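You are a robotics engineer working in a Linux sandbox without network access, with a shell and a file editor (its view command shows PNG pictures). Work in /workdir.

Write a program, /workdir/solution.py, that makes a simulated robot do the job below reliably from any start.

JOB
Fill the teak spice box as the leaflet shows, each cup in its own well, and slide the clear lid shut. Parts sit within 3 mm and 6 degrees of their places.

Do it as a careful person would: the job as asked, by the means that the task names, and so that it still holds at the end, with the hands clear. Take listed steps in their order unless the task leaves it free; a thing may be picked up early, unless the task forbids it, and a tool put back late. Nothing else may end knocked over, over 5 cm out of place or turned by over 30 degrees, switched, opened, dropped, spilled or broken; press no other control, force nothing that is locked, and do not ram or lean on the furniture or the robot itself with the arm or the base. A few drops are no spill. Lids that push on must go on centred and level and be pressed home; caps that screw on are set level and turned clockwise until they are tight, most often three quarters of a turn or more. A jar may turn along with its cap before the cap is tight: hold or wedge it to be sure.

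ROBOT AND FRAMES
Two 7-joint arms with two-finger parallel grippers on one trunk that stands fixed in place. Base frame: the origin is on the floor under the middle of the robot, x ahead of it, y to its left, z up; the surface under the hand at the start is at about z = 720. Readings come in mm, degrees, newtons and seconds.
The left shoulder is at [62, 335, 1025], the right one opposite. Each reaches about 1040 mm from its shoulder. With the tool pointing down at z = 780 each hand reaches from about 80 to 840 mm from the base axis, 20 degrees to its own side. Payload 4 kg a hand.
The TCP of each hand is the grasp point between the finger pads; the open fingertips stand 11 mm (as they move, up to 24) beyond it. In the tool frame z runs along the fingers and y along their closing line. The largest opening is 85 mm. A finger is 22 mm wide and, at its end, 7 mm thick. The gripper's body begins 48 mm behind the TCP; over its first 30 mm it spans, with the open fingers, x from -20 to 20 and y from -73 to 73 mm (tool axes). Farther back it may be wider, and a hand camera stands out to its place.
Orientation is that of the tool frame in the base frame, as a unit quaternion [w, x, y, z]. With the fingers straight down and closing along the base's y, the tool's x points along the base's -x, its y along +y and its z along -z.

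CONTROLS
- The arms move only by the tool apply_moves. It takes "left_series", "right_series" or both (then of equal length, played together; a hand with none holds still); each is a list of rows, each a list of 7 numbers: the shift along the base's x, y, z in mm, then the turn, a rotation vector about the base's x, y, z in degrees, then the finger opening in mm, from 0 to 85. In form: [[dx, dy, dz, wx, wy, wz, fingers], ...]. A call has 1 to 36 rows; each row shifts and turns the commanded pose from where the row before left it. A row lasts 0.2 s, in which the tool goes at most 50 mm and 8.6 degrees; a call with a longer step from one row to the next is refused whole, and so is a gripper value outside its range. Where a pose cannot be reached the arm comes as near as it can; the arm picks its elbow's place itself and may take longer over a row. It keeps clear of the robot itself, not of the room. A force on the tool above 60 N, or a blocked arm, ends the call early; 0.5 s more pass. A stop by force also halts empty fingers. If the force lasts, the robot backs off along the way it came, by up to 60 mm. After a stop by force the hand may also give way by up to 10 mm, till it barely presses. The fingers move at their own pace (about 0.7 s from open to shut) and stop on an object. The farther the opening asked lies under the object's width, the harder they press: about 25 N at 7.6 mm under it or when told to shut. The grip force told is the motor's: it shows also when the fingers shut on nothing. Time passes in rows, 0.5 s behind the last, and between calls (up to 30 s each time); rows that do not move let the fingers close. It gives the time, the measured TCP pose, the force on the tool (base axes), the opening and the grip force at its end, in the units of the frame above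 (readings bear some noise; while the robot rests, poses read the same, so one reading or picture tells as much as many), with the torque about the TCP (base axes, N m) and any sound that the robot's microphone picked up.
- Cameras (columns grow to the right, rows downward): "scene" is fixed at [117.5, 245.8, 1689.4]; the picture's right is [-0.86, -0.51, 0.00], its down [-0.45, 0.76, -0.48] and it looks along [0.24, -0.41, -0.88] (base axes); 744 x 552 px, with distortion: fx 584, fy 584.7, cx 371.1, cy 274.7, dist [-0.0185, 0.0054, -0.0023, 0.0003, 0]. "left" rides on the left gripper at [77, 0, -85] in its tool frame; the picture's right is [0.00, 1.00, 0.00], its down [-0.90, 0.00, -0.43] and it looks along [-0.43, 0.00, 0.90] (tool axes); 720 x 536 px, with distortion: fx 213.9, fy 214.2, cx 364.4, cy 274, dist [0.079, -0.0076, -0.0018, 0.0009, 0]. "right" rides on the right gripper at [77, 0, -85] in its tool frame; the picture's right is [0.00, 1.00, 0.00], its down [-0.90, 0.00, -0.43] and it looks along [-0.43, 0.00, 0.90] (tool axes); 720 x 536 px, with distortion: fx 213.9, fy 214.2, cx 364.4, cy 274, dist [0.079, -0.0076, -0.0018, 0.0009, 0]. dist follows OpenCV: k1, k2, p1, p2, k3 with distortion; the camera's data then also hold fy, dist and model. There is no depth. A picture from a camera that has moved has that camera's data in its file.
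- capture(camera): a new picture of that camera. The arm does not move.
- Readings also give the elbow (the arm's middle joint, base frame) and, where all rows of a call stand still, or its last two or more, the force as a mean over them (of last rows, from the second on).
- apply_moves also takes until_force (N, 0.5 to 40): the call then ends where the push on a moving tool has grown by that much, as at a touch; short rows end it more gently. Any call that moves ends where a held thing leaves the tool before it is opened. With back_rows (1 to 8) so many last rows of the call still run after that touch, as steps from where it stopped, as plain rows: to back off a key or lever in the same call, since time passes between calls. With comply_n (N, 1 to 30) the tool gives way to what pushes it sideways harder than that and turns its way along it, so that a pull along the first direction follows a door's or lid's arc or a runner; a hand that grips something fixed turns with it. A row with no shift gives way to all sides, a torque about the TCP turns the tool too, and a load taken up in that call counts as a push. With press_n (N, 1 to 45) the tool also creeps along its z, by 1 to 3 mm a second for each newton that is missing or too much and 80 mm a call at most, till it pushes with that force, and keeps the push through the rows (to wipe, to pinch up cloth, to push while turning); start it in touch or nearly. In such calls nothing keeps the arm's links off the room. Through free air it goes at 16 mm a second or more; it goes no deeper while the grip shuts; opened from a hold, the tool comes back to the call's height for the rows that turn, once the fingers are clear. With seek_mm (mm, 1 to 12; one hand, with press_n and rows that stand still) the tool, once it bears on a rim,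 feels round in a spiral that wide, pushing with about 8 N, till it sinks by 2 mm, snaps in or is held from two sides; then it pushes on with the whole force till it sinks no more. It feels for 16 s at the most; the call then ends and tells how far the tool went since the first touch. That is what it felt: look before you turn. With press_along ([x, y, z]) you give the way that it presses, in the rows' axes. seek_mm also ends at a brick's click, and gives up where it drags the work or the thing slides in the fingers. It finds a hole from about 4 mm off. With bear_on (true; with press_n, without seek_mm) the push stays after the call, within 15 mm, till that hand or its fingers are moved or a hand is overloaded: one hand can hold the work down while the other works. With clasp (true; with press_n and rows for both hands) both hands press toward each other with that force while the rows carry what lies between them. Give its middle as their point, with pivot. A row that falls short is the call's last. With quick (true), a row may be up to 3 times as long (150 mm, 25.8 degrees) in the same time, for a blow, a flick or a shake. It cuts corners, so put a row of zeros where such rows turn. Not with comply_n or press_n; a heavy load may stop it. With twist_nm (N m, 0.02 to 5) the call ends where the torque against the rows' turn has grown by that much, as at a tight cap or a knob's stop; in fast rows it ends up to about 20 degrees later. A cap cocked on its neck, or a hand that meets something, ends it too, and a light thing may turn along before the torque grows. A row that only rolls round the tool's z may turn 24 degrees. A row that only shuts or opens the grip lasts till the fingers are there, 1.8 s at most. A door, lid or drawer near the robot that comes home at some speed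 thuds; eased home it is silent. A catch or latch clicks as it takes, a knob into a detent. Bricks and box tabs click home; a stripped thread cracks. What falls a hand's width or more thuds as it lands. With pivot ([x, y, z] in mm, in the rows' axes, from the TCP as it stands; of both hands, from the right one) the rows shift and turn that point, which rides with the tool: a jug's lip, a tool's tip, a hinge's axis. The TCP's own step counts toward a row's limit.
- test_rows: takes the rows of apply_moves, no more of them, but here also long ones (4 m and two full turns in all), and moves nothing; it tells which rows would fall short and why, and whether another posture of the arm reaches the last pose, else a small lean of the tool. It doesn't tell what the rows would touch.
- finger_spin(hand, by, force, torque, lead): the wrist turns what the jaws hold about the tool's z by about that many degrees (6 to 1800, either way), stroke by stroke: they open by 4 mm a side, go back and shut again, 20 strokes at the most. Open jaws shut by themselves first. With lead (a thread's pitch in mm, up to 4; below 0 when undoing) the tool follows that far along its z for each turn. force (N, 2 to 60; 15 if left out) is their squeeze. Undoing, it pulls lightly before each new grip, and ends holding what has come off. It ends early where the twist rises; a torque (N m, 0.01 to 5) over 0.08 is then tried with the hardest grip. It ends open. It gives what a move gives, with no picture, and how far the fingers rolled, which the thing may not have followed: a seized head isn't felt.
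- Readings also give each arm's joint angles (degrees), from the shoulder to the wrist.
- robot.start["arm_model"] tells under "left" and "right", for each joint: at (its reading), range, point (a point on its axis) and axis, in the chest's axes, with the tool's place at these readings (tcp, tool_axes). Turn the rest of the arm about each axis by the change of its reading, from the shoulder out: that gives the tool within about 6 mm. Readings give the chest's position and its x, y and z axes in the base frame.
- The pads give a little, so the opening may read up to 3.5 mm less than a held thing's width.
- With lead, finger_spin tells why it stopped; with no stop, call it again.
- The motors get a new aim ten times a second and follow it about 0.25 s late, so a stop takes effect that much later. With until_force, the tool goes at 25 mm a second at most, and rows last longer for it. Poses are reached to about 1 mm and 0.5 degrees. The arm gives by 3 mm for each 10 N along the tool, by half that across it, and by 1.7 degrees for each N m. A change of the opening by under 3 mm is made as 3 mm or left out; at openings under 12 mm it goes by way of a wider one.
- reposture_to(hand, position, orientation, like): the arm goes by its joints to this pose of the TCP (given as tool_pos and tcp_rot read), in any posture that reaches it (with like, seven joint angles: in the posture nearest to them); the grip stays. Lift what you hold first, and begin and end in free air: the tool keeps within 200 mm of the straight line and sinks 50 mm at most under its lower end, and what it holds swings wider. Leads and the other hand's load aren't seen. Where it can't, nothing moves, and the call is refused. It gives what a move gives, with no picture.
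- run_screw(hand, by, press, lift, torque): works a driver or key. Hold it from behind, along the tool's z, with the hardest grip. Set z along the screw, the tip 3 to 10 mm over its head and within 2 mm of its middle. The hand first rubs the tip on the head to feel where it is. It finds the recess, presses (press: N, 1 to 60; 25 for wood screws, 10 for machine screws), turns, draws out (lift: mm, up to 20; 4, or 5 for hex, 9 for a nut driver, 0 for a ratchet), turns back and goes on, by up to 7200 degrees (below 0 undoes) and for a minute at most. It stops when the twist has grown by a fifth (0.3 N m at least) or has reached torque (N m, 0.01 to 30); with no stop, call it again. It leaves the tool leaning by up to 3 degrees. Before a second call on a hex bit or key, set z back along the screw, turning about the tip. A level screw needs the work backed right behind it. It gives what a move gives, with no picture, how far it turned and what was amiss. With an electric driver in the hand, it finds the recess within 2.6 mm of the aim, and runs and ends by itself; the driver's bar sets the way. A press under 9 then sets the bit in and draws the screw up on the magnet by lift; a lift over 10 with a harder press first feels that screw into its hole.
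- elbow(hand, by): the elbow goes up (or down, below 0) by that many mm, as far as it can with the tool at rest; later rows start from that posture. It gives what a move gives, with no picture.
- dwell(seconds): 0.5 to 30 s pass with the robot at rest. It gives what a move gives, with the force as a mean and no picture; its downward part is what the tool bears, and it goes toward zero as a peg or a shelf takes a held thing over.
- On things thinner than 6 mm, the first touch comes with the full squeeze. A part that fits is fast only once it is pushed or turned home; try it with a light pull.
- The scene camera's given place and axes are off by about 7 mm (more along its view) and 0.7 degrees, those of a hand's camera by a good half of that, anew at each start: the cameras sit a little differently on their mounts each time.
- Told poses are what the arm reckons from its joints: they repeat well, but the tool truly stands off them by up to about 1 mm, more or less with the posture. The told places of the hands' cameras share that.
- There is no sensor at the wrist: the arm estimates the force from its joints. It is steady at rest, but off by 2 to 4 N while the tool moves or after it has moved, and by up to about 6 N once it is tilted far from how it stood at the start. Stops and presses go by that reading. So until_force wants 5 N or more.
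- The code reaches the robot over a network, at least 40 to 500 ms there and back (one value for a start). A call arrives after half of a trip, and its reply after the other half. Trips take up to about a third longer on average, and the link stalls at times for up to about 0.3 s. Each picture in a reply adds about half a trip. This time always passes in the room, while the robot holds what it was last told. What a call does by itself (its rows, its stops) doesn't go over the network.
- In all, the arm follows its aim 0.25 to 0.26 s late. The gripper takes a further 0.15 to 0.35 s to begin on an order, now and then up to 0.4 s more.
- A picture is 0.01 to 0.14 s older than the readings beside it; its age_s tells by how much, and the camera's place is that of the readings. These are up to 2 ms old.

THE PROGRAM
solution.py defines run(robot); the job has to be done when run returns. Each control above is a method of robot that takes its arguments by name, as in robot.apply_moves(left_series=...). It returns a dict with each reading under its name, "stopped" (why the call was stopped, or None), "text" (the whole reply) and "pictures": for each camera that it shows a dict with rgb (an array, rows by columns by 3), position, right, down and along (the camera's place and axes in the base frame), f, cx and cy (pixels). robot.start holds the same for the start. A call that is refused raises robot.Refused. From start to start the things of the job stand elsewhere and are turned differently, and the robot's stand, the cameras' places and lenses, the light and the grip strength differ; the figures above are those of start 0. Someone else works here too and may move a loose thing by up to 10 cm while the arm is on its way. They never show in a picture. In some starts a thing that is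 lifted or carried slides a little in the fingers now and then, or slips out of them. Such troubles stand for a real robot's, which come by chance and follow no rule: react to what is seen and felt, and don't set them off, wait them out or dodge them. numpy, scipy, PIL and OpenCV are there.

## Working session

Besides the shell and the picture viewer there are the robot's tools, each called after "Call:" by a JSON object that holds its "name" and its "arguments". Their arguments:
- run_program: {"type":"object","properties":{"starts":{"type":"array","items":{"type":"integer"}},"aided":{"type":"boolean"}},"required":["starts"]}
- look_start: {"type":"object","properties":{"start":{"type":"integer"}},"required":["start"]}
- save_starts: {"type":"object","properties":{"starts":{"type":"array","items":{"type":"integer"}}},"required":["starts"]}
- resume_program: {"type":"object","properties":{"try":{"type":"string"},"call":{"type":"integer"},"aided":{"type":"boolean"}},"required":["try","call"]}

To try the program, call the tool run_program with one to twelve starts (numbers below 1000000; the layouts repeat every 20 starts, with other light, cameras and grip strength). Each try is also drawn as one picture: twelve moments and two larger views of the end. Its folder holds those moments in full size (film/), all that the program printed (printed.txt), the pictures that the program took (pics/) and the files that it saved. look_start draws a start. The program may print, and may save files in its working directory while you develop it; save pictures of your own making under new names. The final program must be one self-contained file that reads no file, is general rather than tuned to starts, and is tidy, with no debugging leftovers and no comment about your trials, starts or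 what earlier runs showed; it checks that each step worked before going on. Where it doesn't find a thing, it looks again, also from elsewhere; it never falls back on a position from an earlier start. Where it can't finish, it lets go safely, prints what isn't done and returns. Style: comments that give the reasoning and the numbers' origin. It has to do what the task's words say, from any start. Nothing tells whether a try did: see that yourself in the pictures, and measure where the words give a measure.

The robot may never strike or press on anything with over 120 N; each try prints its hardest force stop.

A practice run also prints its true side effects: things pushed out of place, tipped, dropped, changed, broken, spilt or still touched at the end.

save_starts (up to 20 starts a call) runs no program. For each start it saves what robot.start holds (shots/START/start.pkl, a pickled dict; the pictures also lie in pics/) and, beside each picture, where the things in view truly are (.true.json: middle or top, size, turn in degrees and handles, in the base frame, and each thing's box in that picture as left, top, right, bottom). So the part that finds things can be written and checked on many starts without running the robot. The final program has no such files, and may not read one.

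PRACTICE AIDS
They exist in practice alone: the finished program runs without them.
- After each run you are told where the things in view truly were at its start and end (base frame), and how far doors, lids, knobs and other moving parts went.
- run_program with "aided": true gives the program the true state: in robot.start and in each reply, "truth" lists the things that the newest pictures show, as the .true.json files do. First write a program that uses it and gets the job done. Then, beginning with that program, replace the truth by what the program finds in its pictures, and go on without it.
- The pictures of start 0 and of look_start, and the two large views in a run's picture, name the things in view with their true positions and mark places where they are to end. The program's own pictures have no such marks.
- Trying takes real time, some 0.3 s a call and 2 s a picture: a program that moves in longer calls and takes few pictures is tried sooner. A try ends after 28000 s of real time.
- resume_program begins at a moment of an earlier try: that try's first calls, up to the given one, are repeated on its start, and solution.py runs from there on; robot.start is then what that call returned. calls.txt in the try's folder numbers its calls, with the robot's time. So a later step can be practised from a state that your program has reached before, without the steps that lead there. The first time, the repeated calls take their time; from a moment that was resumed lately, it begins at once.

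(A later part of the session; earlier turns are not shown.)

```bash
cd /workdir/dev; wc -l p*.py; cat p1_core.py p2_vision.py
```

```text
  242 p1_core.py
  329 p2_vision.py
  329 p3_scene.py
  143 p4_hand.py
  162 p5_plan.py
  403 p6_job.py
 1608 total
"""Fill the teak spice box as the leaflet shows and slide its clear lid shut.

The hand cameras find everything by fitting edge models to their pictures. Each cup is looked
at, picked up, measured again in the fingers and set into its well, in the leaflet's order.
Where the lid has no room to run in, the box is turned for it and turned back afterwards.

Units are mm, degrees and newtons. A pose is a 4 x 4 matrix, in the base frame unless it is
said to be in another. The sizes of the things were measured in close-up pictures.
"""
import itertools
from collections import namedtuple

import cv2
import numpy as np
from numpy.linalg import inv, norm
from scipy.ndimage import maximum_filter
from scipy.optimize import least_squares, linear_sum_assignment
from scipy.spatial.transform import Rotation

# ---------------------------------------------------------------------------- the things

TABLE_Z = 720.0

# The board: origin in the middle of its top; the two sticks for the lid lie on its +x half.
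BOARD_X, BOARD_Y, BOARD_Z = 410.0, 110.0, TABLE_Z + 8.6
STICKS_X = (191.0, 353.0)

# The leaflet, an A3 sheet on a stand: origin in the middle of its foot, +y toward its back.
LEAFLET_X, LEAFLET_HIGH, LEAFLET_LEAN = 210.0, 297.0, 27.0

# The box: origin in the middle of its underside, +x toward the end where the lid runs in.
BOX_X, BOX_Y, BOX_TOP, WALL = 141.0, 77.0, 60.0, 10.0
FLOOR_Z, TRAY_Z, WELL_R = 8.0, 20.0, 22.7
SHELF_Z = 48.0    # the lid slides at this height, between two fences ...
FENCE_Y = 72.0
LIP_END = 111.0   # ... and from here on under two lips, 6 mm above the shelf.

# The leaflet shows the lid's end at the right. Its steps 2 to 5 fill the back row from left to
# right and then the front row; this is their order, with each well's place in the box.
WELLS = {"turmeric": (-96, 32), "mustard": (-32, 32), "chilli": (32, 32), "urad": (96, 32),
         "fennel": (-96, -32), "lentil": (-32, -32), "cumin": (32, -32), "coriander": (96, -32)}

# A cup: origin in the middle of its rim, +z out of its mouth.
CUP_R, CUP_HIGH = 22.0, 36.0

# Each spice against the white board, in logarithms: brightness, red over green, green over blue.
COLOURS = {"turmeric": (-0.22, 0.15, 0.59), "mustard": (-0.91, 0.05, -0.05),
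           "chilli": (-0.60, 0.73, 0.05), "urad": (0.05, 0.00, 0.00),
           "fennel": (-0.32, -0.12, 0.39), "lentil": (-0.27, 0.36, 0.30),
           "cumin": (-0.62, 0.21, 0.15), "coriander": (-0.11, 0.07, 0.17)}
UNDERSIDE_COLOUR = (-0.60, 0.08, 0.04)  # the steel of a cup that is upside down

# The lid: origin in the middle of its underside, x along its length. The knob is in its middle.
LID_X, LID_Y, LID_THICK = 135.5, 71.0, 4.0
KNOB_X, KNOB_Y, KNOB_TOP = 9.0, 16.0, 24.0
LID_SHUT = LID_X - (BOX_X - WALL)  # the lid's x in the box when it meets the far wall


class Setback(Exception):
    """A step did not work; the caller looks again and tries anew."""


# ---------------------------------------------------------------------------- poses

UP = np.array([0.0, 0.0, 1.0])


def shift(x=0.0, y=0.0, z=0.0):
    pose = np.eye(4)
    pose[:3, 3] = x, y, z
    return pose


def turn(x=0.0, y=0.0, z=0.0):
    """The pose that turns by this rotation vector."""
    pose = np.eye(4)
    pose[:3, :3] = cv2.Rodrigues(np.radians([x, y, z]))[0]
    return pose


POINTING_DOWN = turn(y=180)
# A cup in another posture, in the frame of one that stands on the same spot.
UPSIDE_DOWN = shift(z=-CUP_HIGH) @ turn(y=180)
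ON_ITS_SIDE = shift(-CUP_HIGH / 2, 0, CUP_R - CUP_HIGH) @ turn(y=-90)


def place(pose, points):
    return np.asarray(points, float) @ pose[:3, :3].T + pose[:3, 3]


def nudged(pose, by):
    """The pose shifted by by[:3] and turned by by[3:], both in its own axes."""
    return pose @ shift(*by[:3]) @ turn(*by[3:])


def turn_between(a, b):
    return Rotation.from_matrix(b[:3, :3] @ a[:3, :3].T).as_rotvec(degrees=True)


def apart(a, b):
    return norm(a[:3, 3] - b[:3, 3])


def angle(u, v):
    return np.degrees(np.arctan2(norm(np.cross(u, v)), np.dot(u, v)))


def wrapped(degrees, period=360.0):
    return (degrees + period / 2) % period - period / 2


def heading(vector):
    return np.degrees(np.arctan2(vector[1], vector[0]))


def yaw_of(pose):
    return heading(pose[:3, 0])


def lean_to(axis):
    """The shortest rotation vector that takes the vertical to this axis."""
    about = np.radians(heading(axis) + 90)
    return angle(UP, axis) * np.array([np.cos(about), np.sin(about), 0.0])


def tool_pose(position, yaw, pitch=0.0):
    """Fingers down, the camera looking toward yaw, the fingers swung that way by pitch."""
    return shift(*position) @ turn(z=yaw) @ turn(y=-pitch) @ POINTING_DOWN


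# ---------------------------------------------------------------------------- the gripper's shape

def fingertip(opening):
    """How far the tips stand beyond the TCP: they swing on 57 mm links, from 11 mm when open."""
    return np.sqrt(57.15 ** 2 - (opening / 2 - 4.9) ** 2) - 32.2


def prism(outline, half_x):
    """Points about 6 mm apart round a (y, z) outline, at both faces and halfway between."""
    corners = np.array(outline, float)
    rim = np.vstack([np.linspace(a, b, int(norm(b - a) / 6) + 1, endpoint=False)
                     for a, b in zip(corners, np.roll(corners, -1, 0))])
    return np.vstack([np.insert(rim, 0, x, axis=1) for x in (-half_x, 0, half_x)])


def gripper_parts(opening):
    """The convex parts of the gripper, each as points in the tool frame."""
    y, z = opening / 2, fingertip(opening)
    finger = [
        prism([(y, z), (y + 7, z), (y + 7, z - 38), (y, z - 38)], 11),                  # pad
        prism([(y + 7, z - 6), (y + 14, z - 7), (y + 14, z - 42), (y + 7, z - 42)], 7.5),  # its back
        prism([(y + 2, z - 39), (y + 15, z - 39), (y + 33, z - 46), (y + 30, z - 56),
               (y + 2, z - 52)], 13.5),                                                 # knuckle
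        prism([(y + 34, z - 48), (73, -92), (56, -92), (y + 20, z - 52)], 13.5),        # outer link
        prism([(y + 1, z - 42), (y + 8, z - 38), (y + 15, z - 46), (20, -82), (5, -76)], 19.5)]
    palm = prism([(-20, -46), (20, -46), (38, -70), (38, -140), (-38, -140), (-38, -70)], 20)
    return finger + [part * [1, -1, 1] for part in finger] + [palm]


# ---------------------------------------------------------------------------- pictures

class View:
    """A picture from a hand's camera, with where the camera and the tool stood."""

    def __init__(self, picture, hand):
        self.hand, self.tool, self.opening = hand, hand.pose, hand.opening
        self.rgb = picture["rgb"]
        self.focal = np.array([picture["f"], picture.get("fy", picture["f"])])
        self.middle = np.array([picture["cx"], picture["cy"]])
        self.dist = np.array(picture.get("dist", np.zeros(5)), float)
        self.told = shift(*picture["position"])
        axes = np.column_stack([picture[name] for name in ("right", "down", "along")])
        self.told[:3, :3] = Rotation.from_matrix(axes).as_matrix()
        # In the logarithm an edge is as strong in shade as in light; the 25 keeps the grain
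        # of the darkest parts from counting as edges.
        self.tone = cv2.GaussianBlur(np.log(self.rgb.astype(np.float32) + 25), (0, 0), 0.7)
        self.remount()

    def remount(self):
        """Take over the hand's camera calibration and mask what the gripper hides."""
        self.camera = nudged(self.told, self.hand.mount_error)
        hidden = np.zeros(self.rgb.shape[:2], np.uint8)
        for part in gripper_parts(self.opening):
            pixels = self.project(place(self.tool, part)).astype(np.int32)
            cv2.fillConvexPoly(hidden, cv2.convexHull(pixels), 1)
        hidden[[0, -1]] = hidden[:, [0, -1]] = 1
        self.clear = 1 - cv2.dilate(hidden, np.ones((7, 7), np.uint8))
        self.blurred_edges = {}

    def edges(self, blur):
        """Cos and sin of twice each edge's normal; the stronger the edge, the nearer 1 in size."""
        if blur not in self.blurred_edges:
            if blur:
                field = cv2.GaussianBlur(self.edges(0), (0, 0), blur) * blur ** 0.5
            else:
                field = edge_directions(self.tone, 0.05) * self.clear[..., None]
            self.blurred_edges[blur] = field
        return self.blurred_edges[blur]

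    @property
    def eye(self):
        return self.camera[:3, 3]

    def project(self, points, camera=None):
        local = place(inv(self.camera if camera is None else camera), points)
        depth = np.maximum(local[..., 2], 1.0)
        x, y = local[..., 0] / depth, local[..., 1] / depth
        k1, k2, p1, p2, k3 = self.dist
        r2 = np.minimum(x * x + y * y, 6.0)  # past the picture's corners the polynomial folds back
        gain = 1 + r2 * (k1 + r2 * (k2 + r2 * k3))
        bent = np.stack([x * gain + 2 * p1 * x * y + p2 * (r2 + 2 * x * x),
                         y * gain + 2 * p2 * x * y + p1 * (r2 + 2 * y * y)], -1)
        return np.clip(bent * self.focal + self.middle, -3000, 3000)

    def across(self, points, tangents):
        """The pixels of these edge points and the edges' normals in the picture."""
        pixels = self.project(points)
        along = self.project(points + 0.5 * tangents) - pixels
        along /= norm(along, axis=-1, keepdims=True) + 1e-9
        return pixels, along[..., ::-1] * [1, -1]

    def shows(self, pixels):
        return sample(self.clear, pixels, cv2.INTER_NEAREST) > 0


def edge_directions(tone, half):
    """Cos and sin of twice the gradient's direction, weighted 0.5 where its size is half."""
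    gx, gy = (cv2.Scharr(tone, -1, *order, scale=1 / 32) for order in ((1, 0), (0, 1)))
    xx, yy, xy = (np.einsum("ijk,ijk->ij", a, b) for a, b in ((gx, gx), (gy, gy), (gx, gy)))
    size = np.sqrt(xx + yy) + 1e-6
    return np.dstack([xx - yy, 2 * xy]) / (size * (size + half))[..., None]


def sample(image, pixels, how=cv2.INTER_LINEAR):
    """The image's values at an array of pixels of any shape."""
    flat = pixels.reshape(-1, 2).astype(np.float32)
    rows = np.resize(flat, (len(flat) // 1024 + 1, 1024, 2))  # remap wants a map of modest sides
    values = cv2.remap(image, rows, None, how, borderMode=cv2.BORDER_REPLICATE)
    channels = image.shape[2:]
    return values.reshape(-1, *channels)[:len(flat)].reshape(pixels.shape[:-1] + channels)


# ---------------------------------------------------------------------------- edge models
# A model is an array with a row for each edge point: its place, the edge's direction, and the
# direction toward the darker side (zero where glare or the background may turn that round).

def line(start, end, spacing=8.0, dark=(0, 0, 0)):
    start, end = np.array(start, float), np.array(end, float)
    count = max(int(norm(end - start) / spacing), 2)
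    share = (np.arange(count)[:, None] + 0.5) / count
    along = (end - start) / norm(end - start)
    return np.hstack([start + share * (end - start), np.tile([*along, *dark], (count, 1))])


def circle(x, y, z, radius, count):
    at = np.arange(count) * 2 * np.pi / count
    out = np.column_stack([np.cos(at), np.sin(at), 0 * at])
    return np.hstack([[x, y, z] + radius * out, np.cross(UP, out), 0 * out])


def rectangle(x, y, z, spacing=8.0, dark_outward=0):
    return np.vstack([edge for s in (-1, 1) for edge in (
        line((-x, s * y, z), (x, s * y, z), spacing, (0, s * dark_outward, 0)),
        line((s * x, -y, z), (s * x, y, z), spacing, (s * dark_outward, 0, 0)))])


def across_box(x, z, spacing=8.0):
    return line((x, WALL - BOX_Y, z), (x, BOX_Y - WALL, z), spacing)


# What tells the ends of the box apart, and the rest of what shows even with the lid on.
BOX_ENDS = np.vstack([across_box(-BOX_X, BOX_TOP, 4), across_box(WALL - BOX_X, BOX_TOP),
                      across_box(BOX_X, SHELF_Z, 4), across_box(BOX_X - WALL, SHELF_Z)])
BOX_SIDES = np.vstack([line((-BOX_X, y, BOX_TOP), (BOX_X, y, BOX_TOP), 6) for y in (-BOX_Y, BOX_Y)])
BOX_BLOCKS = np.array([  # low and high corners of the tray and the four walls
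    [(-BOX_X, -BOX_Y, 0), (BOX_X, BOX_Y, TRAY_Z)],
    [(-BOX_X, -BOX_Y, 0), (WALL - BOX_X, BOX_Y, BOX_TOP)],
    [(BOX_X - WALL, -BOX_Y, 0), (BOX_X, BOX_Y, SHELF_Z)],
    [(-BOX_X, -BOX_Y, 0), (BOX_X, WALL - BOX_Y, BOX_TOP)],
    [(-BOX_X, BOX_Y - WALL, 0), (BOX_X, BOX_Y, BOX_TOP)]])

BOARD_EDGES = rectangle(BOARD_X - 5, BOARD_Y - 5, 0, 12, 1)  # the white face, in a wooden border

# Of the clear lid only the knob shows, and a brown frame, 4 mm wide, that is printed on it.
LID_FRAME = rectangle(131.5, 64, 4.5)
KNOB_FACE = rectangle(KNOB_X, KNOB_Y, KNOB_TOP, 4)
LID_EDGES = np.vstack([rectangle(133.5, 66, 4.5, 9, -1), rectangle(129.5, 62, 4.5, 9, 1),
                       KNOB_FACE])

LEAFLET_FACE = turn(x=-LEAFLET_LEAN)
LEAFLET_FOOT = line((-LEAFLET_X, 0, 0), (LEAFLET_X, 0, 0))
LEAFLET_EDGES = np.vstack([LEAFLET_FOOT] + [
    line((x, 0, 0), place(LEAFLET_FACE, (x, 0, LEAFLET_HIGH))) for x in (-LEAFLET_X, LEAFLET_X)])

RIM_R = CUP_R - 1  # from afar, the two edges of a cup's thin rim blur into one at this radius
CUP_RIM = circle(0, 0, 0, RIM_R, 48)
CUP_MOUTH, CUP_LIP = circle(0, 0, 0, CUP_R - 1.3, 34), circle(0, 0, 0, CUP_R, 34)
# The foot is rounded by 4 mm: its outline from above, and the border of its flat.
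CUP_FOOT = circle(0, 0, 2.4 - CUP_HIGH, CUP_R - 0.4, 56)
CUP_SOLE = circle(0, 0, 1 - CUP_HIGH, CUP_R - 1.3, 36)
# A lying cup roughly, for sweeping: the crests of its ends, and its sides.
LYING_CUP = np.vstack([edge for s in (-1, 1) for edge in (
    line((s * 17, -13, 6), (s * 17, 13, 6), 3), line((-15, s * 22, -10), (15, s * 22, -10), 5))])


def box_edges(filled):
    """The box with cups in these wells and nothing in the others."""
    rings = [circle(x, y, FLOOR_Z + CUP_HIGH, RIM_R, 16) if name in filled
             else circle(x, y, TRAY_Z, WELL_R, 24) for name, (x, y) in WELLS.items()]
    return np.vstack([*rings, rectangle(BOX_X - WALL, BOX_Y - WALL, TRAY_Z), BOX_SIDES, BOX_ENDS])


def box_blocks(rims):
    """What hides the box's edges: its own parts, and cups with their rims at these places."""
    return [*BOX_BLOCKS, *(np.add(rim, [(-CUP_R, -CUP_R, -CUP_HIGH), (CUP_R, CUP_R, 0)])
                           for rim in rims)]


def facing(edges, eye):
    return (edges[:, :2] * (eye[:2] - edges[:, :2])).sum(1) > 0


def knob_edges(eye):
    """The knob's top, and the foot and the corners of those of its sides that face the eye."""
    parts = [KNOB_FACE]
    corners = np.array([(1, 1, 1), (-1, 1, 1), (-1, -1, 1), (1, -1, 1)]) * [KNOB_X, KNOB_Y, LID_THICK]
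    for a, b in zip(corners, np.roll(corners, -1, 0)):
        if np.cross(b - a, eye - a)[2] < 0:
            parts += [line(a, b, 4), *(line(c, (*c[:2], KNOB_TOP)) for c in (a, b))]
    return np.vstack(parts)


def cup_sides(eye, top, spacing):
    """The two lines where a cup's wall turns away from the eye."""
    sides = []
    for side in (-1, 1) if norm(eye[:2]) > 1.5 * CUP_R else ():
        at = np.radians(heading(eye)) + side * np.arccos(CUP_R / norm(eye[:2]))
        x, y = (CUP_R - 0.2) * np.cos(at), (CUP_R - 0.2) * np.sin(at)
        sides.append(line((x, y, top), (x, y, 3 - CUP_HIGH), spacing * norm(eye) / norm(eye[:2])))
    return sides


def cup_edges(eye):
    """From the side or from below, the rim shows its outer edge and the foot its flat."""
    if angle(UP, eye) < 62:
        return np.vstack([CUP_RIM, CUP_FOOT[facing(CUP_FOOT, eye)][::2], *cup_sides(eye, -5, 5)])
    return np.vstack([CUP_LIP[facing(CUP_LIP, eye) | (eye[2] > 40)], *cup_sides(eye, -1, 3.5),
                      CUP_SOLE[facing(CUP_SOLE, eye) | (eye[2] < -40 - CUP_HIGH)]])


def held_rim_edges(eye):
    """This close the rim has a width: its near half shows its inner edge, the rest its outer."""
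    near = facing(CUP_MOUTH, eye)
    return np.vstack([CUP_MOUTH[near], CUP_LIP[~near]])


def held_cup_edges(eye):
    return np.vstack([held_rim_edges(eye), CUP_FOOT[facing(CUP_FOOT, eye)], *cup_sides(eye, -5, 2)])


def pad_edges(opening):
    """The outline of the two finger pads as their own camera sees it, in the tool frame.

    The corners of a pad's tip are rounded by 6 mm; the third edge lies on the nearer of them.
    """
    y, z = opening / 2 + 0.3, fingertip(opening)
    return np.vstack([edge for s in (-1, 1) for edge in (
        line((-11, s * y, z - 28), (-11, s * y, z - 6), 2, (0, s, 0)),
        line((-5, s * y, z), (5, s * y, z), 1, (0, s, 0)),
        line((10, s * (y + 1), z - 2.7), (10, s * (y + 6), z - 2.7), 0.6, (0, 0, -1)))])


# ---------------------------------------------------------------------------- finding and fitting

def edge_field(views, xs, ys, z):
    """Edges as seen on the level z, as cos and sin of twice their direction.

    Each view's edges count for 1 at the most. Only what really lies at that height falls on
    the same place in all the views and adds up.
    """
    grid = np.stack([*np.meshgrid(xs, ys), np.full((len(ys), len(xs)), z)], -1)
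    field, count = 0, 0.5
    for view in views:
        pixels = view.project(grid)
        steep = norm(grid[..., :2] - view.eye[:2], axis=-1) < 1.8 * (view.eye[2] - z)
        seen = cv2.erode((view.shows(pixels) & steep).astype(np.uint8), np.ones((3, 3), np.uint8))
        field = field - edge_directions(sample(view.tone, pixels), 0.06) * seen[..., None]
        count = count + seen[..., None]
    return cv2.split(cv2.GaussianBlur((field / count).astype(np.float32), (0, 0), 0.7))


def sweep(views, model, z, area, cell, yaws=(0,), count=1):
    """The best few poses of a level model, tried all over the area (x from, to, y from, to)."""
    pad = int(norm(model[:, :2], axis=1).max() / cell) + 2
    xs, ys = (np.arange(low - pad * cell, high + pad * cell, cell)
              for low, high in (area[:2], area[2:]))
    layers = [(model[model[:, 2] == level], edge_field(views, xs, ys, z + level))
              for level in np.unique(model[:, 2])]
    best, best_yaw = np.full((2, len(ys), len(xs)), -1.0)
    for yaw in yaws:
        score = 0
        for edges, field in layers:
            ix, iy, _ = (np.rint(place(turn(z=yaw), edges[:, :3]) / cell).astype(int) + pad).T
            twice = 2 * (np.arctan2(edges[:, 4], edges[:, 3]) + np.radians(yaw))
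            for part, weights in zip(field, (np.cos(twice), np.sin(twice))):
                kernel = np.zeros((2 * pad + 1, 2 * pad + 1), np.float32)
                np.add.at(kernel, (iy, ix), weights / len(model))
                score = score + cv2.filter2D(part, -1, kernel, borderType=cv2.BORDER_CONSTANT)
        best_yaw[score > best] = yaw
        best = np.maximum(best, score)
    peaks = np.argwhere((best == maximum_filter(best, int(30 / cell)))[pad:-pad, pad:-pad]) + pad
    peaks = sorted(map(tuple, peaks), key=lambda peak: -best[peak])[:count]
    return [shift(xs[ix], ys[iy], z) @ turn(z=best_yaw[iy, ix]) for iy, ix in peaks]


def edges_seen(model, pose, view):
    """A round thing's outline depends on the eye, so its model is a function of that."""
    return model(place(inv(pose), view.eye)) if callable(model) else model


def agreement(views, model, poses, blur=1.0):
    """For each of these poses, the mean strength of the edges that run along the model's."""
    total, count = 0, 1e-6
    for view in views:
        edges = edges_seen(model, poses[0], view)
        turned = np.swapaxes(poses[:, :3, :3], 1, 2)
        pixels, normals = view.across(edges[:, :3] @ turned + poses[:, None, :3, 3],
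                                      edges[:, 3:6] @ turned)
        field, (nx, ny) = sample(view.edges(blur), pixels), np.moveaxis(normals, -1, 0)
        total = total + (field[..., 0] * (nx * nx - ny * ny) + field[..., 1] * 2 * nx * ny).sum(1)
        count += 0.1 * len(edges) + 0.9 * view.shows(pixels[0]).sum()
    return total / count


def search(views, model, pose, spread, blurs=(3, 3, 2, 2, 1, 1, 1), tries=200, posture=shift()):
    """Cross-entropy search round the pose, from blurred edges to sharp; gives pose and score.

    The spread is along and about the pose's axes. With a posture, the model lies so in it.
    """
    chance = np.random.default_rng(0)
    mean, scatter = np.zeros(6), np.diag(np.square(spread, dtype=float))
    for blur in blurs:
        steps = np.vstack([mean, chance.multivariate_normal(mean, scatter, tries)])
        poses = np.tile(np.eye(4), (len(steps), 1, 1))
        poses[:, :3, :3] = Rotation.from_rotvec(steps[:, 3:], degrees=True).as_matrix()
        poses[:, :3, 3] = steps[:, :3]
        scores = agreement(views, model, pose @ poses @ posture, blur)
        best = steps[np.argsort(-scores)[:tries // 10]]
        mean, scatter = best.mean(0), 0.8 * np.cov(best.T) + 0.2 * scatter
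    pose = nudged(pose, mean) @ posture
    return pose, agreement(views, model, pose[None])[0]


def best_of(views, model, guesses, spread):
    """The pose and score of the guess that ends best when each is followed up."""
    return max((search(views, model, guess, spread) for guess in guesses), key=lambda end: end[1])


def behind_blocks(points, eye, blocks):
    """Which points a block hides from the eye; all in one frame."""
    toward = eye - points + 1e-9
    hidden = np.zeros(len(points), bool)
    for low, high in blocks:
        a, b = (low + 0.5 - points) / toward, (high - 0.5 - points) / toward
        hidden |= np.maximum(np.minimum(a, b).max(1), 0) < np.maximum(a, b).min(1)
    return hidden


class Match:
    """Where a view shows the edges of a model, sought within some pixels of where they should be."""

    def __init__(self, view, model, pose, reach, blocks=()):
        model = edges_seen(model, pose, view)
        points = place(pose, model[:, :3])
        pixels, normals = view.across(points, model[:, 3:6] @ pose[:3, :3].T)
        darker = view.project(points + 0.5 * model[:, 6:] @ pose[:3, :3].T) - pixels
        sense = -np.sign((darker * normals).sum(1))[:, None]
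        offsets = np.arange(-reach - 1, reach + 1.1, 0.5)
        profile = sample(view.tone, pixels[:, None] + offsets[:, None] * normals[:, None],
                         cv2.INTER_CUBIC)
        rise, offsets = profile[:, 2:] - profile[:, :-2], offsets[2:-2]
        strength = np.where(sense == 0, norm(rise, axis=2), sense * rise.sum(2) / np.sqrt(3))
        before, here, after = strength[:, :-2], strength[:, 1:-1], strength[:, 2:]
        # The strongest peak wins, with a bias toward the near ones; 0.03 is above the grain.
        merit = ((here > before) & (here >= after) & (here > 0.03)) * here
        pick = np.arange(len(model)), (merit * np.exp(-(offsets / reach) ** 2)).argmax(1)
        bend = np.minimum(before[pick] - 2 * here[pick] + after[pick], -1e-6)
        offset = offsets[pick[1]] + np.clip(0.5 * (before[pick] - after[pick]) / bend, -1, 1) * 0.5
        in_sight = np.ones(len(model), bool)
        if blocks is not None:  # None is for the gripper itself, which nothing hides
            eye = place(inv(pose), view.eye)
            in_sight = view.shows(pixels) & ~behind_blocks(model[:, :3], eye, blocks)
        keep = in_sight & (merit[pick] > 0)
        self.view, self.points, self.normals = view, model[keep, :3], normals[keep]
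        self.pixels = (pixels + offset[:, None] * normals)[keep]
        self.in_sight, self.close = in_sight.sum(), (keep & (abs(offset) < 0.8)).sum()

    def misfit(self, pose, camera=None):
        pixels = self.view.project(place(pose, self.points), camera)
        return ((pixels - self.pixels) * self.normals).sum(1)


def support(views, model, pose, blocks=()):
    """The share of the model's edges in sight that the views show in their places."""
    matches = [Match(view, model, pose, 3, blocks) for view in views]
    return sum(m.close for m in matches) / (sum(m.in_sight for m in matches) + 10)


def solve(misfits, spread):
    """Robust least squares from zero; spread is how far each unknown is expected to go."""
    def residuals(x):
        off = np.concatenate(misfits(x * spread)) / 0.6  # Cauchy's loss: a pixel off counts little
        return np.concatenate([np.sign(off) * np.sqrt(np.log1p(off * off)), x])

    spread = np.array(spread, float)
    return least_squares(residuals, np.zeros(len(spread)), max_nfev=30).x * spread


LEVEL = (10, 10, 1, 0, 0, 5)  # the spread of a thing that stands flat on a known surface


def fit(views, model, pose, spread=LEVEL, blocks=(), reaches=(6, 4, 3, 2, 2)):
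    """Pull the model's pose onto the edges in the views."""
    for reach in reaches:
        matches = [Match(view, model, pose, reach, blocks) for view in views]
        pose = nudged(pose, solve(lambda x: [m.misfit(nudged(pose, x)) for m in matches], spread))
    return pose


def fit_held_cup(view, cup, foot_shows):
    """Between the flat pads a cup can only slide and pitch; mostly it slides along its axis.

    The rim alone tells that. The foot tells the rest, but a well below it looks much the same,
    so a fit far from where the cup should be has to be clearly the better one.
    """
    slid = np.array([cup @ shift(z=z) for z in np.arange(-16, 8, 0.5)])
    cup = slid[agreement([view], held_rim_edges, slid, 2).argmax()]
    if not foot_shows:
        return cup
    guesses = cup, search([view], held_cup_edges, cup, (2.5, 0.3, 2, 0, 6, 0))[0]
    near, far = (fit([view], held_cup_edges, guess, (0.7, 0.3, 1, 0, 1.5, 0), reaches=(4, 3, 2, 2))
                 for guess in guesses)
    gain = support([view], held_cup_edges, far) - support([view], held_cup_edges, near)
    return far if gain > 0.1 else near


def calibrate(hand, views, box=None):
    """Find how the hand's camera really sits; gives the box's pose, fitted along with it.

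    The finger pads alone fix the camera's place, which is off by up to 15 mm (30 pixels).
    The box, level and seen from several sides, then fixes its axes.
    """
    rough = box is None
    spread = [4, 4, 8] + [0.05 if rough else 1] * 3 + [10, 10, 3, 0, 0, 5]
    for reach in (32, 24, 12, 6, 3) if rough else (6, 4, 3, 2, 2):
        fingers = [Match(v, pad_edges(v.opening), v.tool, reach, None) for v in views]
        walls = [] if rough else [Match(v, box_edges(()), box, reach, BOX_BLOCKS) for v in views]

        def misfits(x):
            error = hand.mount_error + x[:6]
            return ([m.misfit(m.view.tool, nudged(m.view.told, error)) for m in fingers]
                    + [m.misfit(nudged(box, x[6:]), nudged(m.view.told, error)) for m in walls])

        change = solve(misfits, spread)
        hand.mount_error = hand.mount_error + change[:6]
        box = None if rough else nudged(box, change[6:])
        for view in views:
            view.remount()
    return box
```

```bash
cd /workdir/dev; cat p3_scene.py
```

```text
# ---------------------------------------------------------------------------- room to move

def block(pose, low, high, is_round=False):
    """A solid between two corners in the pose's frame: a cuboid, or the upright drum in it."""
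    low, high = np.array(low, float), np.array(high, float)
    return pose @ shift(*(low + high) / 2), (high - low)[is_round:] / 2, is_round


def drum(pose, radius, low, high):
    return block(pose, (-radius, -radius, low), (radius, radius, high), True)


def gap(points, solids, enough=100.0):
    """The least distance from the points to the solids, up to enough; below 0 inside one."""
    least, low, high = enough, points.min(0), points.max(0)
    for pose, half, is_round in solids:
        middle = pose[:3, 3]
        if norm(np.clip(middle, low, high) - middle) - norm(half) < least:
            x, y, z = abs(pose[:3, :3].T @ (points - middle).T)
            over = np.array([np.hypot(x, y), z] if is_round else [x, y, z]) - half[:, None]
            distances = norm(np.maximum(over, 0), axis=0) + np.minimum(over.max(0), 0)
            least = min(least, distances.min())
    return least


def swept(points, poses):
    return np.vstack([place(pose, points) for pose in poses])


def hand_points(opening):
    """The gripper, its camera, the wrist and the housing on it, as points in the tool frame."""
    camera = prism([(-23, -72), (23, -72), (23, -118), (-23, -118)], 27) + [82, 0, 0]
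    housing = prism([(-52, -140), (52, -140), (52, -190), (-52, -190)], 25)[::2] + [65, 0, 0]
    wrist = [circle(0, 0, z, 48, 16)[:, :3] for z in range(-100, -360, -40)]
    return np.vstack([*gripper_parts(opening), camera, housing, *wrist])


CUP_POINTS = np.vstack([circle(0, 0, z, CUP_R, 20) for z in (0, -CUP_HIGH / 2, -CUP_HIGH)])[:, :3]
LID_POINTS = np.vstack([rectangle(LID_X * k, LID_Y * k, 0) for k in (1, 0.7, 0.35)])[:, :3]
BOX_POINTS = np.vstack([rectangle(BOX_X, BOX_Y, z) for z in range(4, 61, 8)])[:, :3]

# The robot's own deck and the columns that its arms and its mast stand on.
ROBOT_SOLIDS = [block(shift(), (-200, -450, 0), (160, 450, 745)),
                *(drum(shift(x, y), 60, 0, 1200) for x, y in ((62, 335), (62, -335), (-60, 0)))]


# ---------------------------------------------------------------------------- what is where

WORK_AREA = (170, 740, -760, 460)  # the part of the table that the arms reach
SEEN = 0.36  # a thing's edges agree with its model by 0.45 to 0.7, chance ones by under 0.3


class Scene:
    """Where the things were last seen."""

    def __init__(self):
        self.board = self.leaflet = self.box = self.lid = None
        self.cups = {}    # the loose cups
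        self.filled = []  # the wells that hold their cups
        self.first_views, self.first_cups = [], []  # how things looked before any could fall

    def well(self, name):
        """The pose of a cup that stands on the floor of its well."""
        return self.box @ shift(*WELLS[name], FLOOR_Z + CUP_HIGH)

    def off_board(self, position):
        """How far beyond the board's edge a place is."""
        return max(abs(place(inv(self.board), position))[:2] - [BOARD_X, BOARD_Y])

    def ground(self, position):
        return TABLE_Z if self.off_board(position) > 0 else BOARD_Z

    def solids(self, *without):
        parts = {
            "robot": ROBOT_SOLIDS,
            "ground": [block(shift(), (160, -1500, 0), (1500, 1500, TABLE_Z)),
                       block(self.board, (-BOARD_X, -BOARD_Y, -50), (BOARD_X, BOARD_Y, 0))],
            "sticks": [block(self.board, (x - 4, -58, 0), (x + 4, 58, 8)) for x in STICKS_X],
            "leaflet": [block(self.leaflet @ LEAFLET_FACE, (-LEAFLET_X - 5, -5, -200),
                              (LEAFLET_X + 5, 200, LEAFLET_HIGH + 5))],
            "box": [block(self.box, *corners) for corners in BOX_BLOCKS]}
        if self.lid is not None:
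            parts["lid"] = [block(self.lid, (-LID_X, -LID_Y, 0), (LID_X, LID_Y, LID_THICK)),
                            block(self.lid, (-KNOB_X, -KNOB_Y, 0), (KNOB_X, KNOB_Y, KNOB_TOP))]
        for name, cup in [*self.cups.items(), *((name, self.well(name)) for name in self.filled)]:
            parts[name] = [drum(cup, CUP_R, -CUP_HIGH, 0)]
        return [solid for name in parts if name not in without for solid in parts[name]]

    def find_box(self, views):
        model = box_edges(self.filled)
        guesses = sweep(views, model, BOARD_Z, WORK_AREA, 4, np.arange(0, 360, 2.5))
        box, score = best_of(views, model, guesses, (3, 3, 0, 0, 0, 1.5))
        if score < SEEN - 0.1:  # the walls hide a good part of the inner edges
            raise Setback("the box is not to be seen")
        self.box = max((box, box @ turn(z=180)),
                       key=lambda pose: agreement(views, BOX_ENDS, pose[None])[0])

    def refit_box(self, views, held_cup=None):
        """Measure the box again where it stood; a setback if it has gone from there."""
        rims = [(*WELLS[name], FLOOR_Z + CUP_HIGH) for name in self.filled]
        if held_cup is not None:
            rims.append((inv(self.box) @ held_cup)[:3, 3])
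        model, blocks = box_edges(self.filled), box_blocks(rims)
        before = shift(*self.box[:2, 3], BOARD_Z) @ turn(z=yaw_of(self.box))
        guesses = before, search(views, model, before, (4, 4, 0, 0, 0, 1.5))[0]
        fits = [fit(views, model, guess, (5, 5, 0.3, 0, 0, 2), blocks) for guess in guesses]
        shares = [support(views, model, box, blocks) for box in fits]
        LOG('box support', shares, (inv(before) @ fits[np.argmax(shares)])[:3, 3], yaw_of(inv(before) @ fits[np.argmax(shares)]))
        if max(shares) < 0.45:
            raise Setback("the box is not where it was")
        self.box = fits[np.argmax(shares)]

    def find_board(self, views):
        # It lies across the table, with its sticks at the right, where the lid is.
        guesses = sweep(views, BOARD_EDGES, BOARD_Z, WORK_AREA, 5, np.arange(-135, -45, 1.0), 3)
        board, score = best_of(views, BOARD_EDGES, guesses, (6, 3, 0, 0, 0, 0.5))
        LOG('board', score)
        if score < SEEN / 2:  # the box and the cups hide a good part of its border
            raise Setback("the board is not to be seen")
        self.board = fit(views, BOARD_EDGES, board, (5, 5, 0, 0, 0, 1))

    def find_leaflet(self, views):
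        # It stands behind the work and faces the robot.
        guesses = sweep(views, LEAFLET_FOOT, TABLE_Z, (520, 900, -600, 300), 4,
                        np.arange(-135, -45, 1.5), 10)
        leaflet, score = best_of(views, LEAFLET_EDGES, guesses, (30, 3, 0, 0, 0, 1))
        LOG('leaflet', score)
        if score > SEEN + 0.05:  # the board's far edge passes for its foot with up to 0.39
            self.leaflet = leaflet
        elif self.leaflet is None:
            raise Setback("the leaflet is not to be seen")

    def find_lid(self, views):
        """It lies on the sticks, often with one end down on the table, unless it is in its
        groove or has been dropped onto the box."""
        self.lid = self.lid_in_groove(views)
        for height, spread in (5, (5, 5, 5, 3, 3, 2)), (60, (5, 5, 5, 3, 3, 2)), (30, (8, 8, 10, 15, 10, 3)):
            if self.lid is not None:
                break
            guesses = sweep(views, LID_FRAME, BOARD_Z + height, WORK_AREA, 4, np.arange(0, 180, 2.5), 6)
            ends = [search(views, LID_EDGES, guess, spread) for guess in guesses]
            # The box's own edges look much like the lid's frame, so the knob has to show as well.
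            scores = [min(score, agreement(views, knob_edges, lid[None])[0] + 0.1) for lid, score in ends]
            LOG('lid', height, sorted(scores)[::-1][:4], ends[np.argmax(scores)][0][:3, 3])
            if max(scores) > SEEN - 0.05:
                self.lid = ends[np.argmax(scores)][0]

    def lid_in_groove(self, views):
        """There its frame merges with the box's edges, and only the knob tells where it is."""
        run = np.array([self.box @ shift(x, 0, SHELF_Z) for x in np.arange(0, BOX_X - WALL, 2)])
        guess = max(run, key=lambda lid: agreement(views, knob_edges, lid[None])[0])
        lid = fit(views, knob_edges, guess, (2, 0.5, 0.5, 0, 0, 0), reaches=(3, 2, 2))
        LOG('groove', support(views, knob_edges, lid), (inv(self.box) @ lid)[:3, 3])
        return lid if support(views, knob_edges, lid) > 0.5 else None

    def refit_lid(self, views, guess, spread=(3, 3, 3, 2, 2, 1)):
        lid, score = search(views, LID_EDGES, guess, spread)
        lid = fit(views, LID_EDGES, lid, spread)
        LOG('lid refit', score, support(views, LID_EDGES, lid), (inv(guess) @ lid)[:3, 3], turn_between(guess, lid))
        if score < SEEN:
            raise Setback("the lid is not where it should be")
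        return lid

    def lid_travel(self):
        """How far the lid has yet to go in its groove; None if it is not in there."""
        if self.lid is None:
            return None
        lid = inv(self.box) @ self.lid
        x, y, z = lid[:3, 3]
        in_line = abs(y) < 4 and abs(z - SHELF_Z) < 5 and abs(wrapped(yaw_of(lid), 180)) < 4
        return x - LID_SHUT if in_line and -5 < x < LIP_END + LID_X else None

    def white(self, view):
        """The tone of the board's face in this view: the lighter half of what shows there."""
        spots = np.mgrid[-395:400:10, -95:100:10, 0:1].reshape(3, -1).T
        pixels = view.project(place(self.board, spots))
        eye, spots = place(inv(self.box), view.eye), place(inv(self.box) @ self.board, spots)
        tones = sample(view.tone, pixels)
        tones = tones[view.shows(pixels) & ~behind_blocks(spots + 3 * UP, eye, BOX_BLOCKS)]
        if len(tones) < 40:
            return None
        return np.median(tones[tones[:, 2] >= np.median(tones[:, 2])], axis=0)

    def colour_gaps(self, views, cup):
        """How far the colour in the cup is from each spice's, and last from an underside's.

        Light and shade move a colour by about 1 on this scale; two spices differ by 3 or more.
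        """
        spice = place(cup, np.vstack([circle(0, 0, -2.5, r, 16)[:, :3] for r in (5, 10, 14)]))
        tones = []
        for view in self.views_onto(views, cup):
            pixels, white = view.project(spice), self.white(view)
            steep = angle(cup[:3, 2], view.eye - cup[:3, 3]) < 65
            if steep and white is not None and view.shows(pixels).all():
                tones.append(np.median(sample(view.tone, pixels), axis=0) - white)
        if not tones:
            return np.full(len(COLOURS) + 1, np.inf)
        red, green, blue = np.median(tones, axis=0)
        known = np.array([*COLOURS.values(), UNDERSIDE_COLOUR])
        scale = np.array([0.15, 0.04, 0.04]) + 0.15 * abs(known)
        return norm(([(red + green + blue) / 3, red - green, green - blue] - known) / scale, axis=1)

    def name_cups(self, views, cups):
        """Deal the spices out among the cups, each once. The surest cups come first."""
        gaps = np.reshape([self.colour_gaps(views, cup)[:-1] for cup in cups], (-1, len(COLOURS)))
        surplus = np.arange(len(cups))[:, None] >= len(COLOURS)
        pairs = list(zip(*linear_sum_assignment(np.minimum(gaps, 5) ** 2 + 6 * surplus)))
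        LOG('colours', len(cups), {list(COLOURS)[j][:3]: round(float(gaps[i, j]), 1) for i, j in pairs})
        return {list(COLOURS)[j]: cups[i] for i, j in pairs if gaps[i, j] < 5}

    def views_onto(self, views, pose):
        """The views that look steeply enough onto a place to tell what is there."""
        position = pose[:3, 3]
        local = place(inv(self.box), [position])
        return [view for view in views
                if angle(UP, view.eye - position) < 55 and view.shows(view.project(position))
                and not behind_blocks(local, place(inv(self.box), view.eye), BOX_BLOCKS[1:])[0]]

    def could_be_cup(self, cup, others):
        """Wells and the leaflet's printed cups have round edges too, but no room for a body."""
        solids = [block(self.box, (-BOX_X, -BOX_Y, -50), (BOX_X, BOX_Y, FLOOR_Z)),
                  *self.solids("box", "lid", *WELLS)]
        middle = shift(z=-CUP_HIGH / 2)
        return (all(apart(cup @ middle, other @ middle) > 30 for other in others)
                and gap(place(cup, CUP_POINTS), solids, 0) > -9)

    def in_well(self, name, cup):
        """A cup that has not gone in stands 12 mm higher, or 5 mm and cocked by 22 degrees."""
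        x, y, z = (inv(self.well(name)) @ cup)[:3, 3]
        return np.hypot(x, y) < 3.5 and abs(z) < 4 and angle(UP, cup[:3, 2]) < 8

    def shows_filled(self, views, name):
        """Whether a rim shows where that of a seated cup belongs, and no cocked one fits better."""
        well = self.well(name)
        views = self.views_onto(views, well)
        if not views:
            return False
        cup, level = search(views, CUP_RIM, well, (1.5, 1.5, 0.5, 0, 0, 0), (2, 1, 1, 1), 80)
        cocked = search(views, CUP_RIM, well @ shift(z=5), (4, 4, 3, 15, 15, 0))[1]
        LOG('seated?', name, len(views), level, cocked, (inv(well) @ cup)[:3, 3])
        return level > max(SEEN, cocked - 0.13) and self.in_well(name, cup)

    def over_box(self, pose):
        return all(abs((inv(self.box) @ pose)[:2, 3]) < [BOX_X, BOX_Y])

    def refit_cup(self, views, cup, doubt):
        """Pictures tell a cup's place well, but its height and lean only to 5 mm and 10 degrees.

        So it is taken to rest on the table or the board wherever that fits. It is then level,
        unless it has its foot on the board's edge, which tips it by 11 to 28 degrees.
        """
        middle = place(cup, (0, 0, -CUP_HIGH / 2))
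        lean = wrapped(angle(UP, cup[:3, 2]), 90)
        height_doubt, lean_doubt = 1, 2
        if not self.over_box(cup):
            if abs(lean) < (7 if 0 < self.off_board(middle) < 30 else 14):
                about = turn(z=heading(cup[:3, 2]))[:3, 1]
                cup = shift(*cup[:3, 3]) @ turn(*-lean * about) @ shift(*-cup[:3, 3]) @ cup
                lean_doubt = 0
            points = place(cup, CUP_POINTS)
            lowest = points[points[:, 2].argmin()]
            off_board = self.off_board(lowest if lean_doubt else middle)
            grounds = [TABLE_Z] * int(off_board > -4) + [BOARD_Z] * int(off_board < 4)
            sink = min(np.subtract(grounds, lowest[2]), key=abs)
            if abs(sink) < 7:
                cup, height_doubt = shift(z=sink) @ cup, 0
        # Search in a frame with a vertical z; a lying cup's direction is then its yaw.
        upright = shift(*cup[:3, 3])
        posture = inv(upright) @ cup
        spread = doubt, doubt, height_doubt, lean_doubt, lean_doubt, doubt * (abs(cup[2, 2]) < 0.7)
        return search(views, cup_edges, upright, spread, posture=posture)[0]

    def standing_cups(self, views):
        """Cups in the wells, and cups standing on the table, the board, the tray or seated ones."""
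        cups = [self.well(name) for name in WELLS if self.shows_filled(views, name)]
        ends = []
        for z in TABLE_Z, BOARD_Z, BOARD_Z + TRAY_Z - 3, BOARD_Z + FLOOR_Z + CUP_HIGH:
            for guess in sweep(views, CUP_RIM, z + CUP_HIGH, WORK_AREA, 2, count=24):
                near = self.views_onto(views, guess)
                known = cups + [cup for cup, score in ends if score > SEEN + 0.1]
                if len(near) > 1 and all(apart(guess, cup) > 12 for cup in known):
                    ends.append(search(near, cup_edges, guess, (4, 4, 4, 12, 12, 0)))
        for cup, score in sorted(ends, key=lambda end: -end[1]):
            if score > SEEN and cup[2, 2] > 0.7 and self.could_be_cup(cup, cups):
                LOG('cup', score, place(cup, [0, 0, -18]), angle(UP, cup[:3, 2]))
                cups.append(cup)
        return cups

    def lying_cups(self, views, others):
        """The steel mirrors what is round it, so a lying cup's edges are no stronger than chance
        ones. What tells them apart is that they were not there at first."""
        ends, cups = [], []
        for z in np.array([TABLE_Z + 2, BOARD_Z + FLOOR_Z + 5]) + CUP_HIGH:
            for spot in sweep(views, LYING_CUP, z, WORK_AREA, 2.5, np.arange(0, 180, 15), 50):
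                near = self.views_onto(views, spot)
                if len(near) > 1 and self.could_be_cup(spot @ ON_ITS_SIDE, others):
                    guesses = [spot @ turn(z=yaw) @ ON_ITS_SIDE for yaw in range(0, 360, 90)]
                    cup, score = best_of(near, cup_edges, guesses, (4, 4, 4, 6, 8, 0))
                    before = self.views_onto(self.first_views, spot)
                    if before and all(apart(spot, first) > 35 for first in self.first_cups):
                        score -= max(agreement(before, cup_edges, cup[None])[0], 0)
                    ends.append((cup, score))
        for cup, score in sorted(ends, key=lambda end: -end[1]):
            if score > SEEN / 2 and self.could_be_cup(cup, others + cups):
                LOG('lying', score, place(cup, [0, 0, -18]), cup[:3, 2])
                cups.append(cup)
        return cups

    def find_cups(self, views):
        """A fallen cup hides its spice; it goes by a missing one's name till it stands again."""
        standing, fallen = [], []
        for cup in self.standing_cups(views):
            gaps = self.colour_gaps(views, cup)
            seated = any(self.in_well(name, cup) for name in self.filled)
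            if gaps[-1] < min(*gaps[:-1], 2) and not seated:
                LOG('upside down', cup[:3, 3], gaps)
                fallen.append(cup @ UPSIDE_DOWN)
            else:
                standing.append(cup)
        found = self.name_cups(views, standing)
        if len(found) + len(fallen) < len(WELLS):
            fallen += self.lying_cups(views, [*found.values(), *fallen])
        found.update(zip([name for name in WELLS if name not in found], fallen))
        self.filled = [name for name, cup in found.items() if self.in_well(name, cup)]
        self.cups = {name: cup for name, cup in found.items() if name not in self.filled}
        if not self.first_views:
            self.first_views, self.first_cups = views, list(found.values())
```

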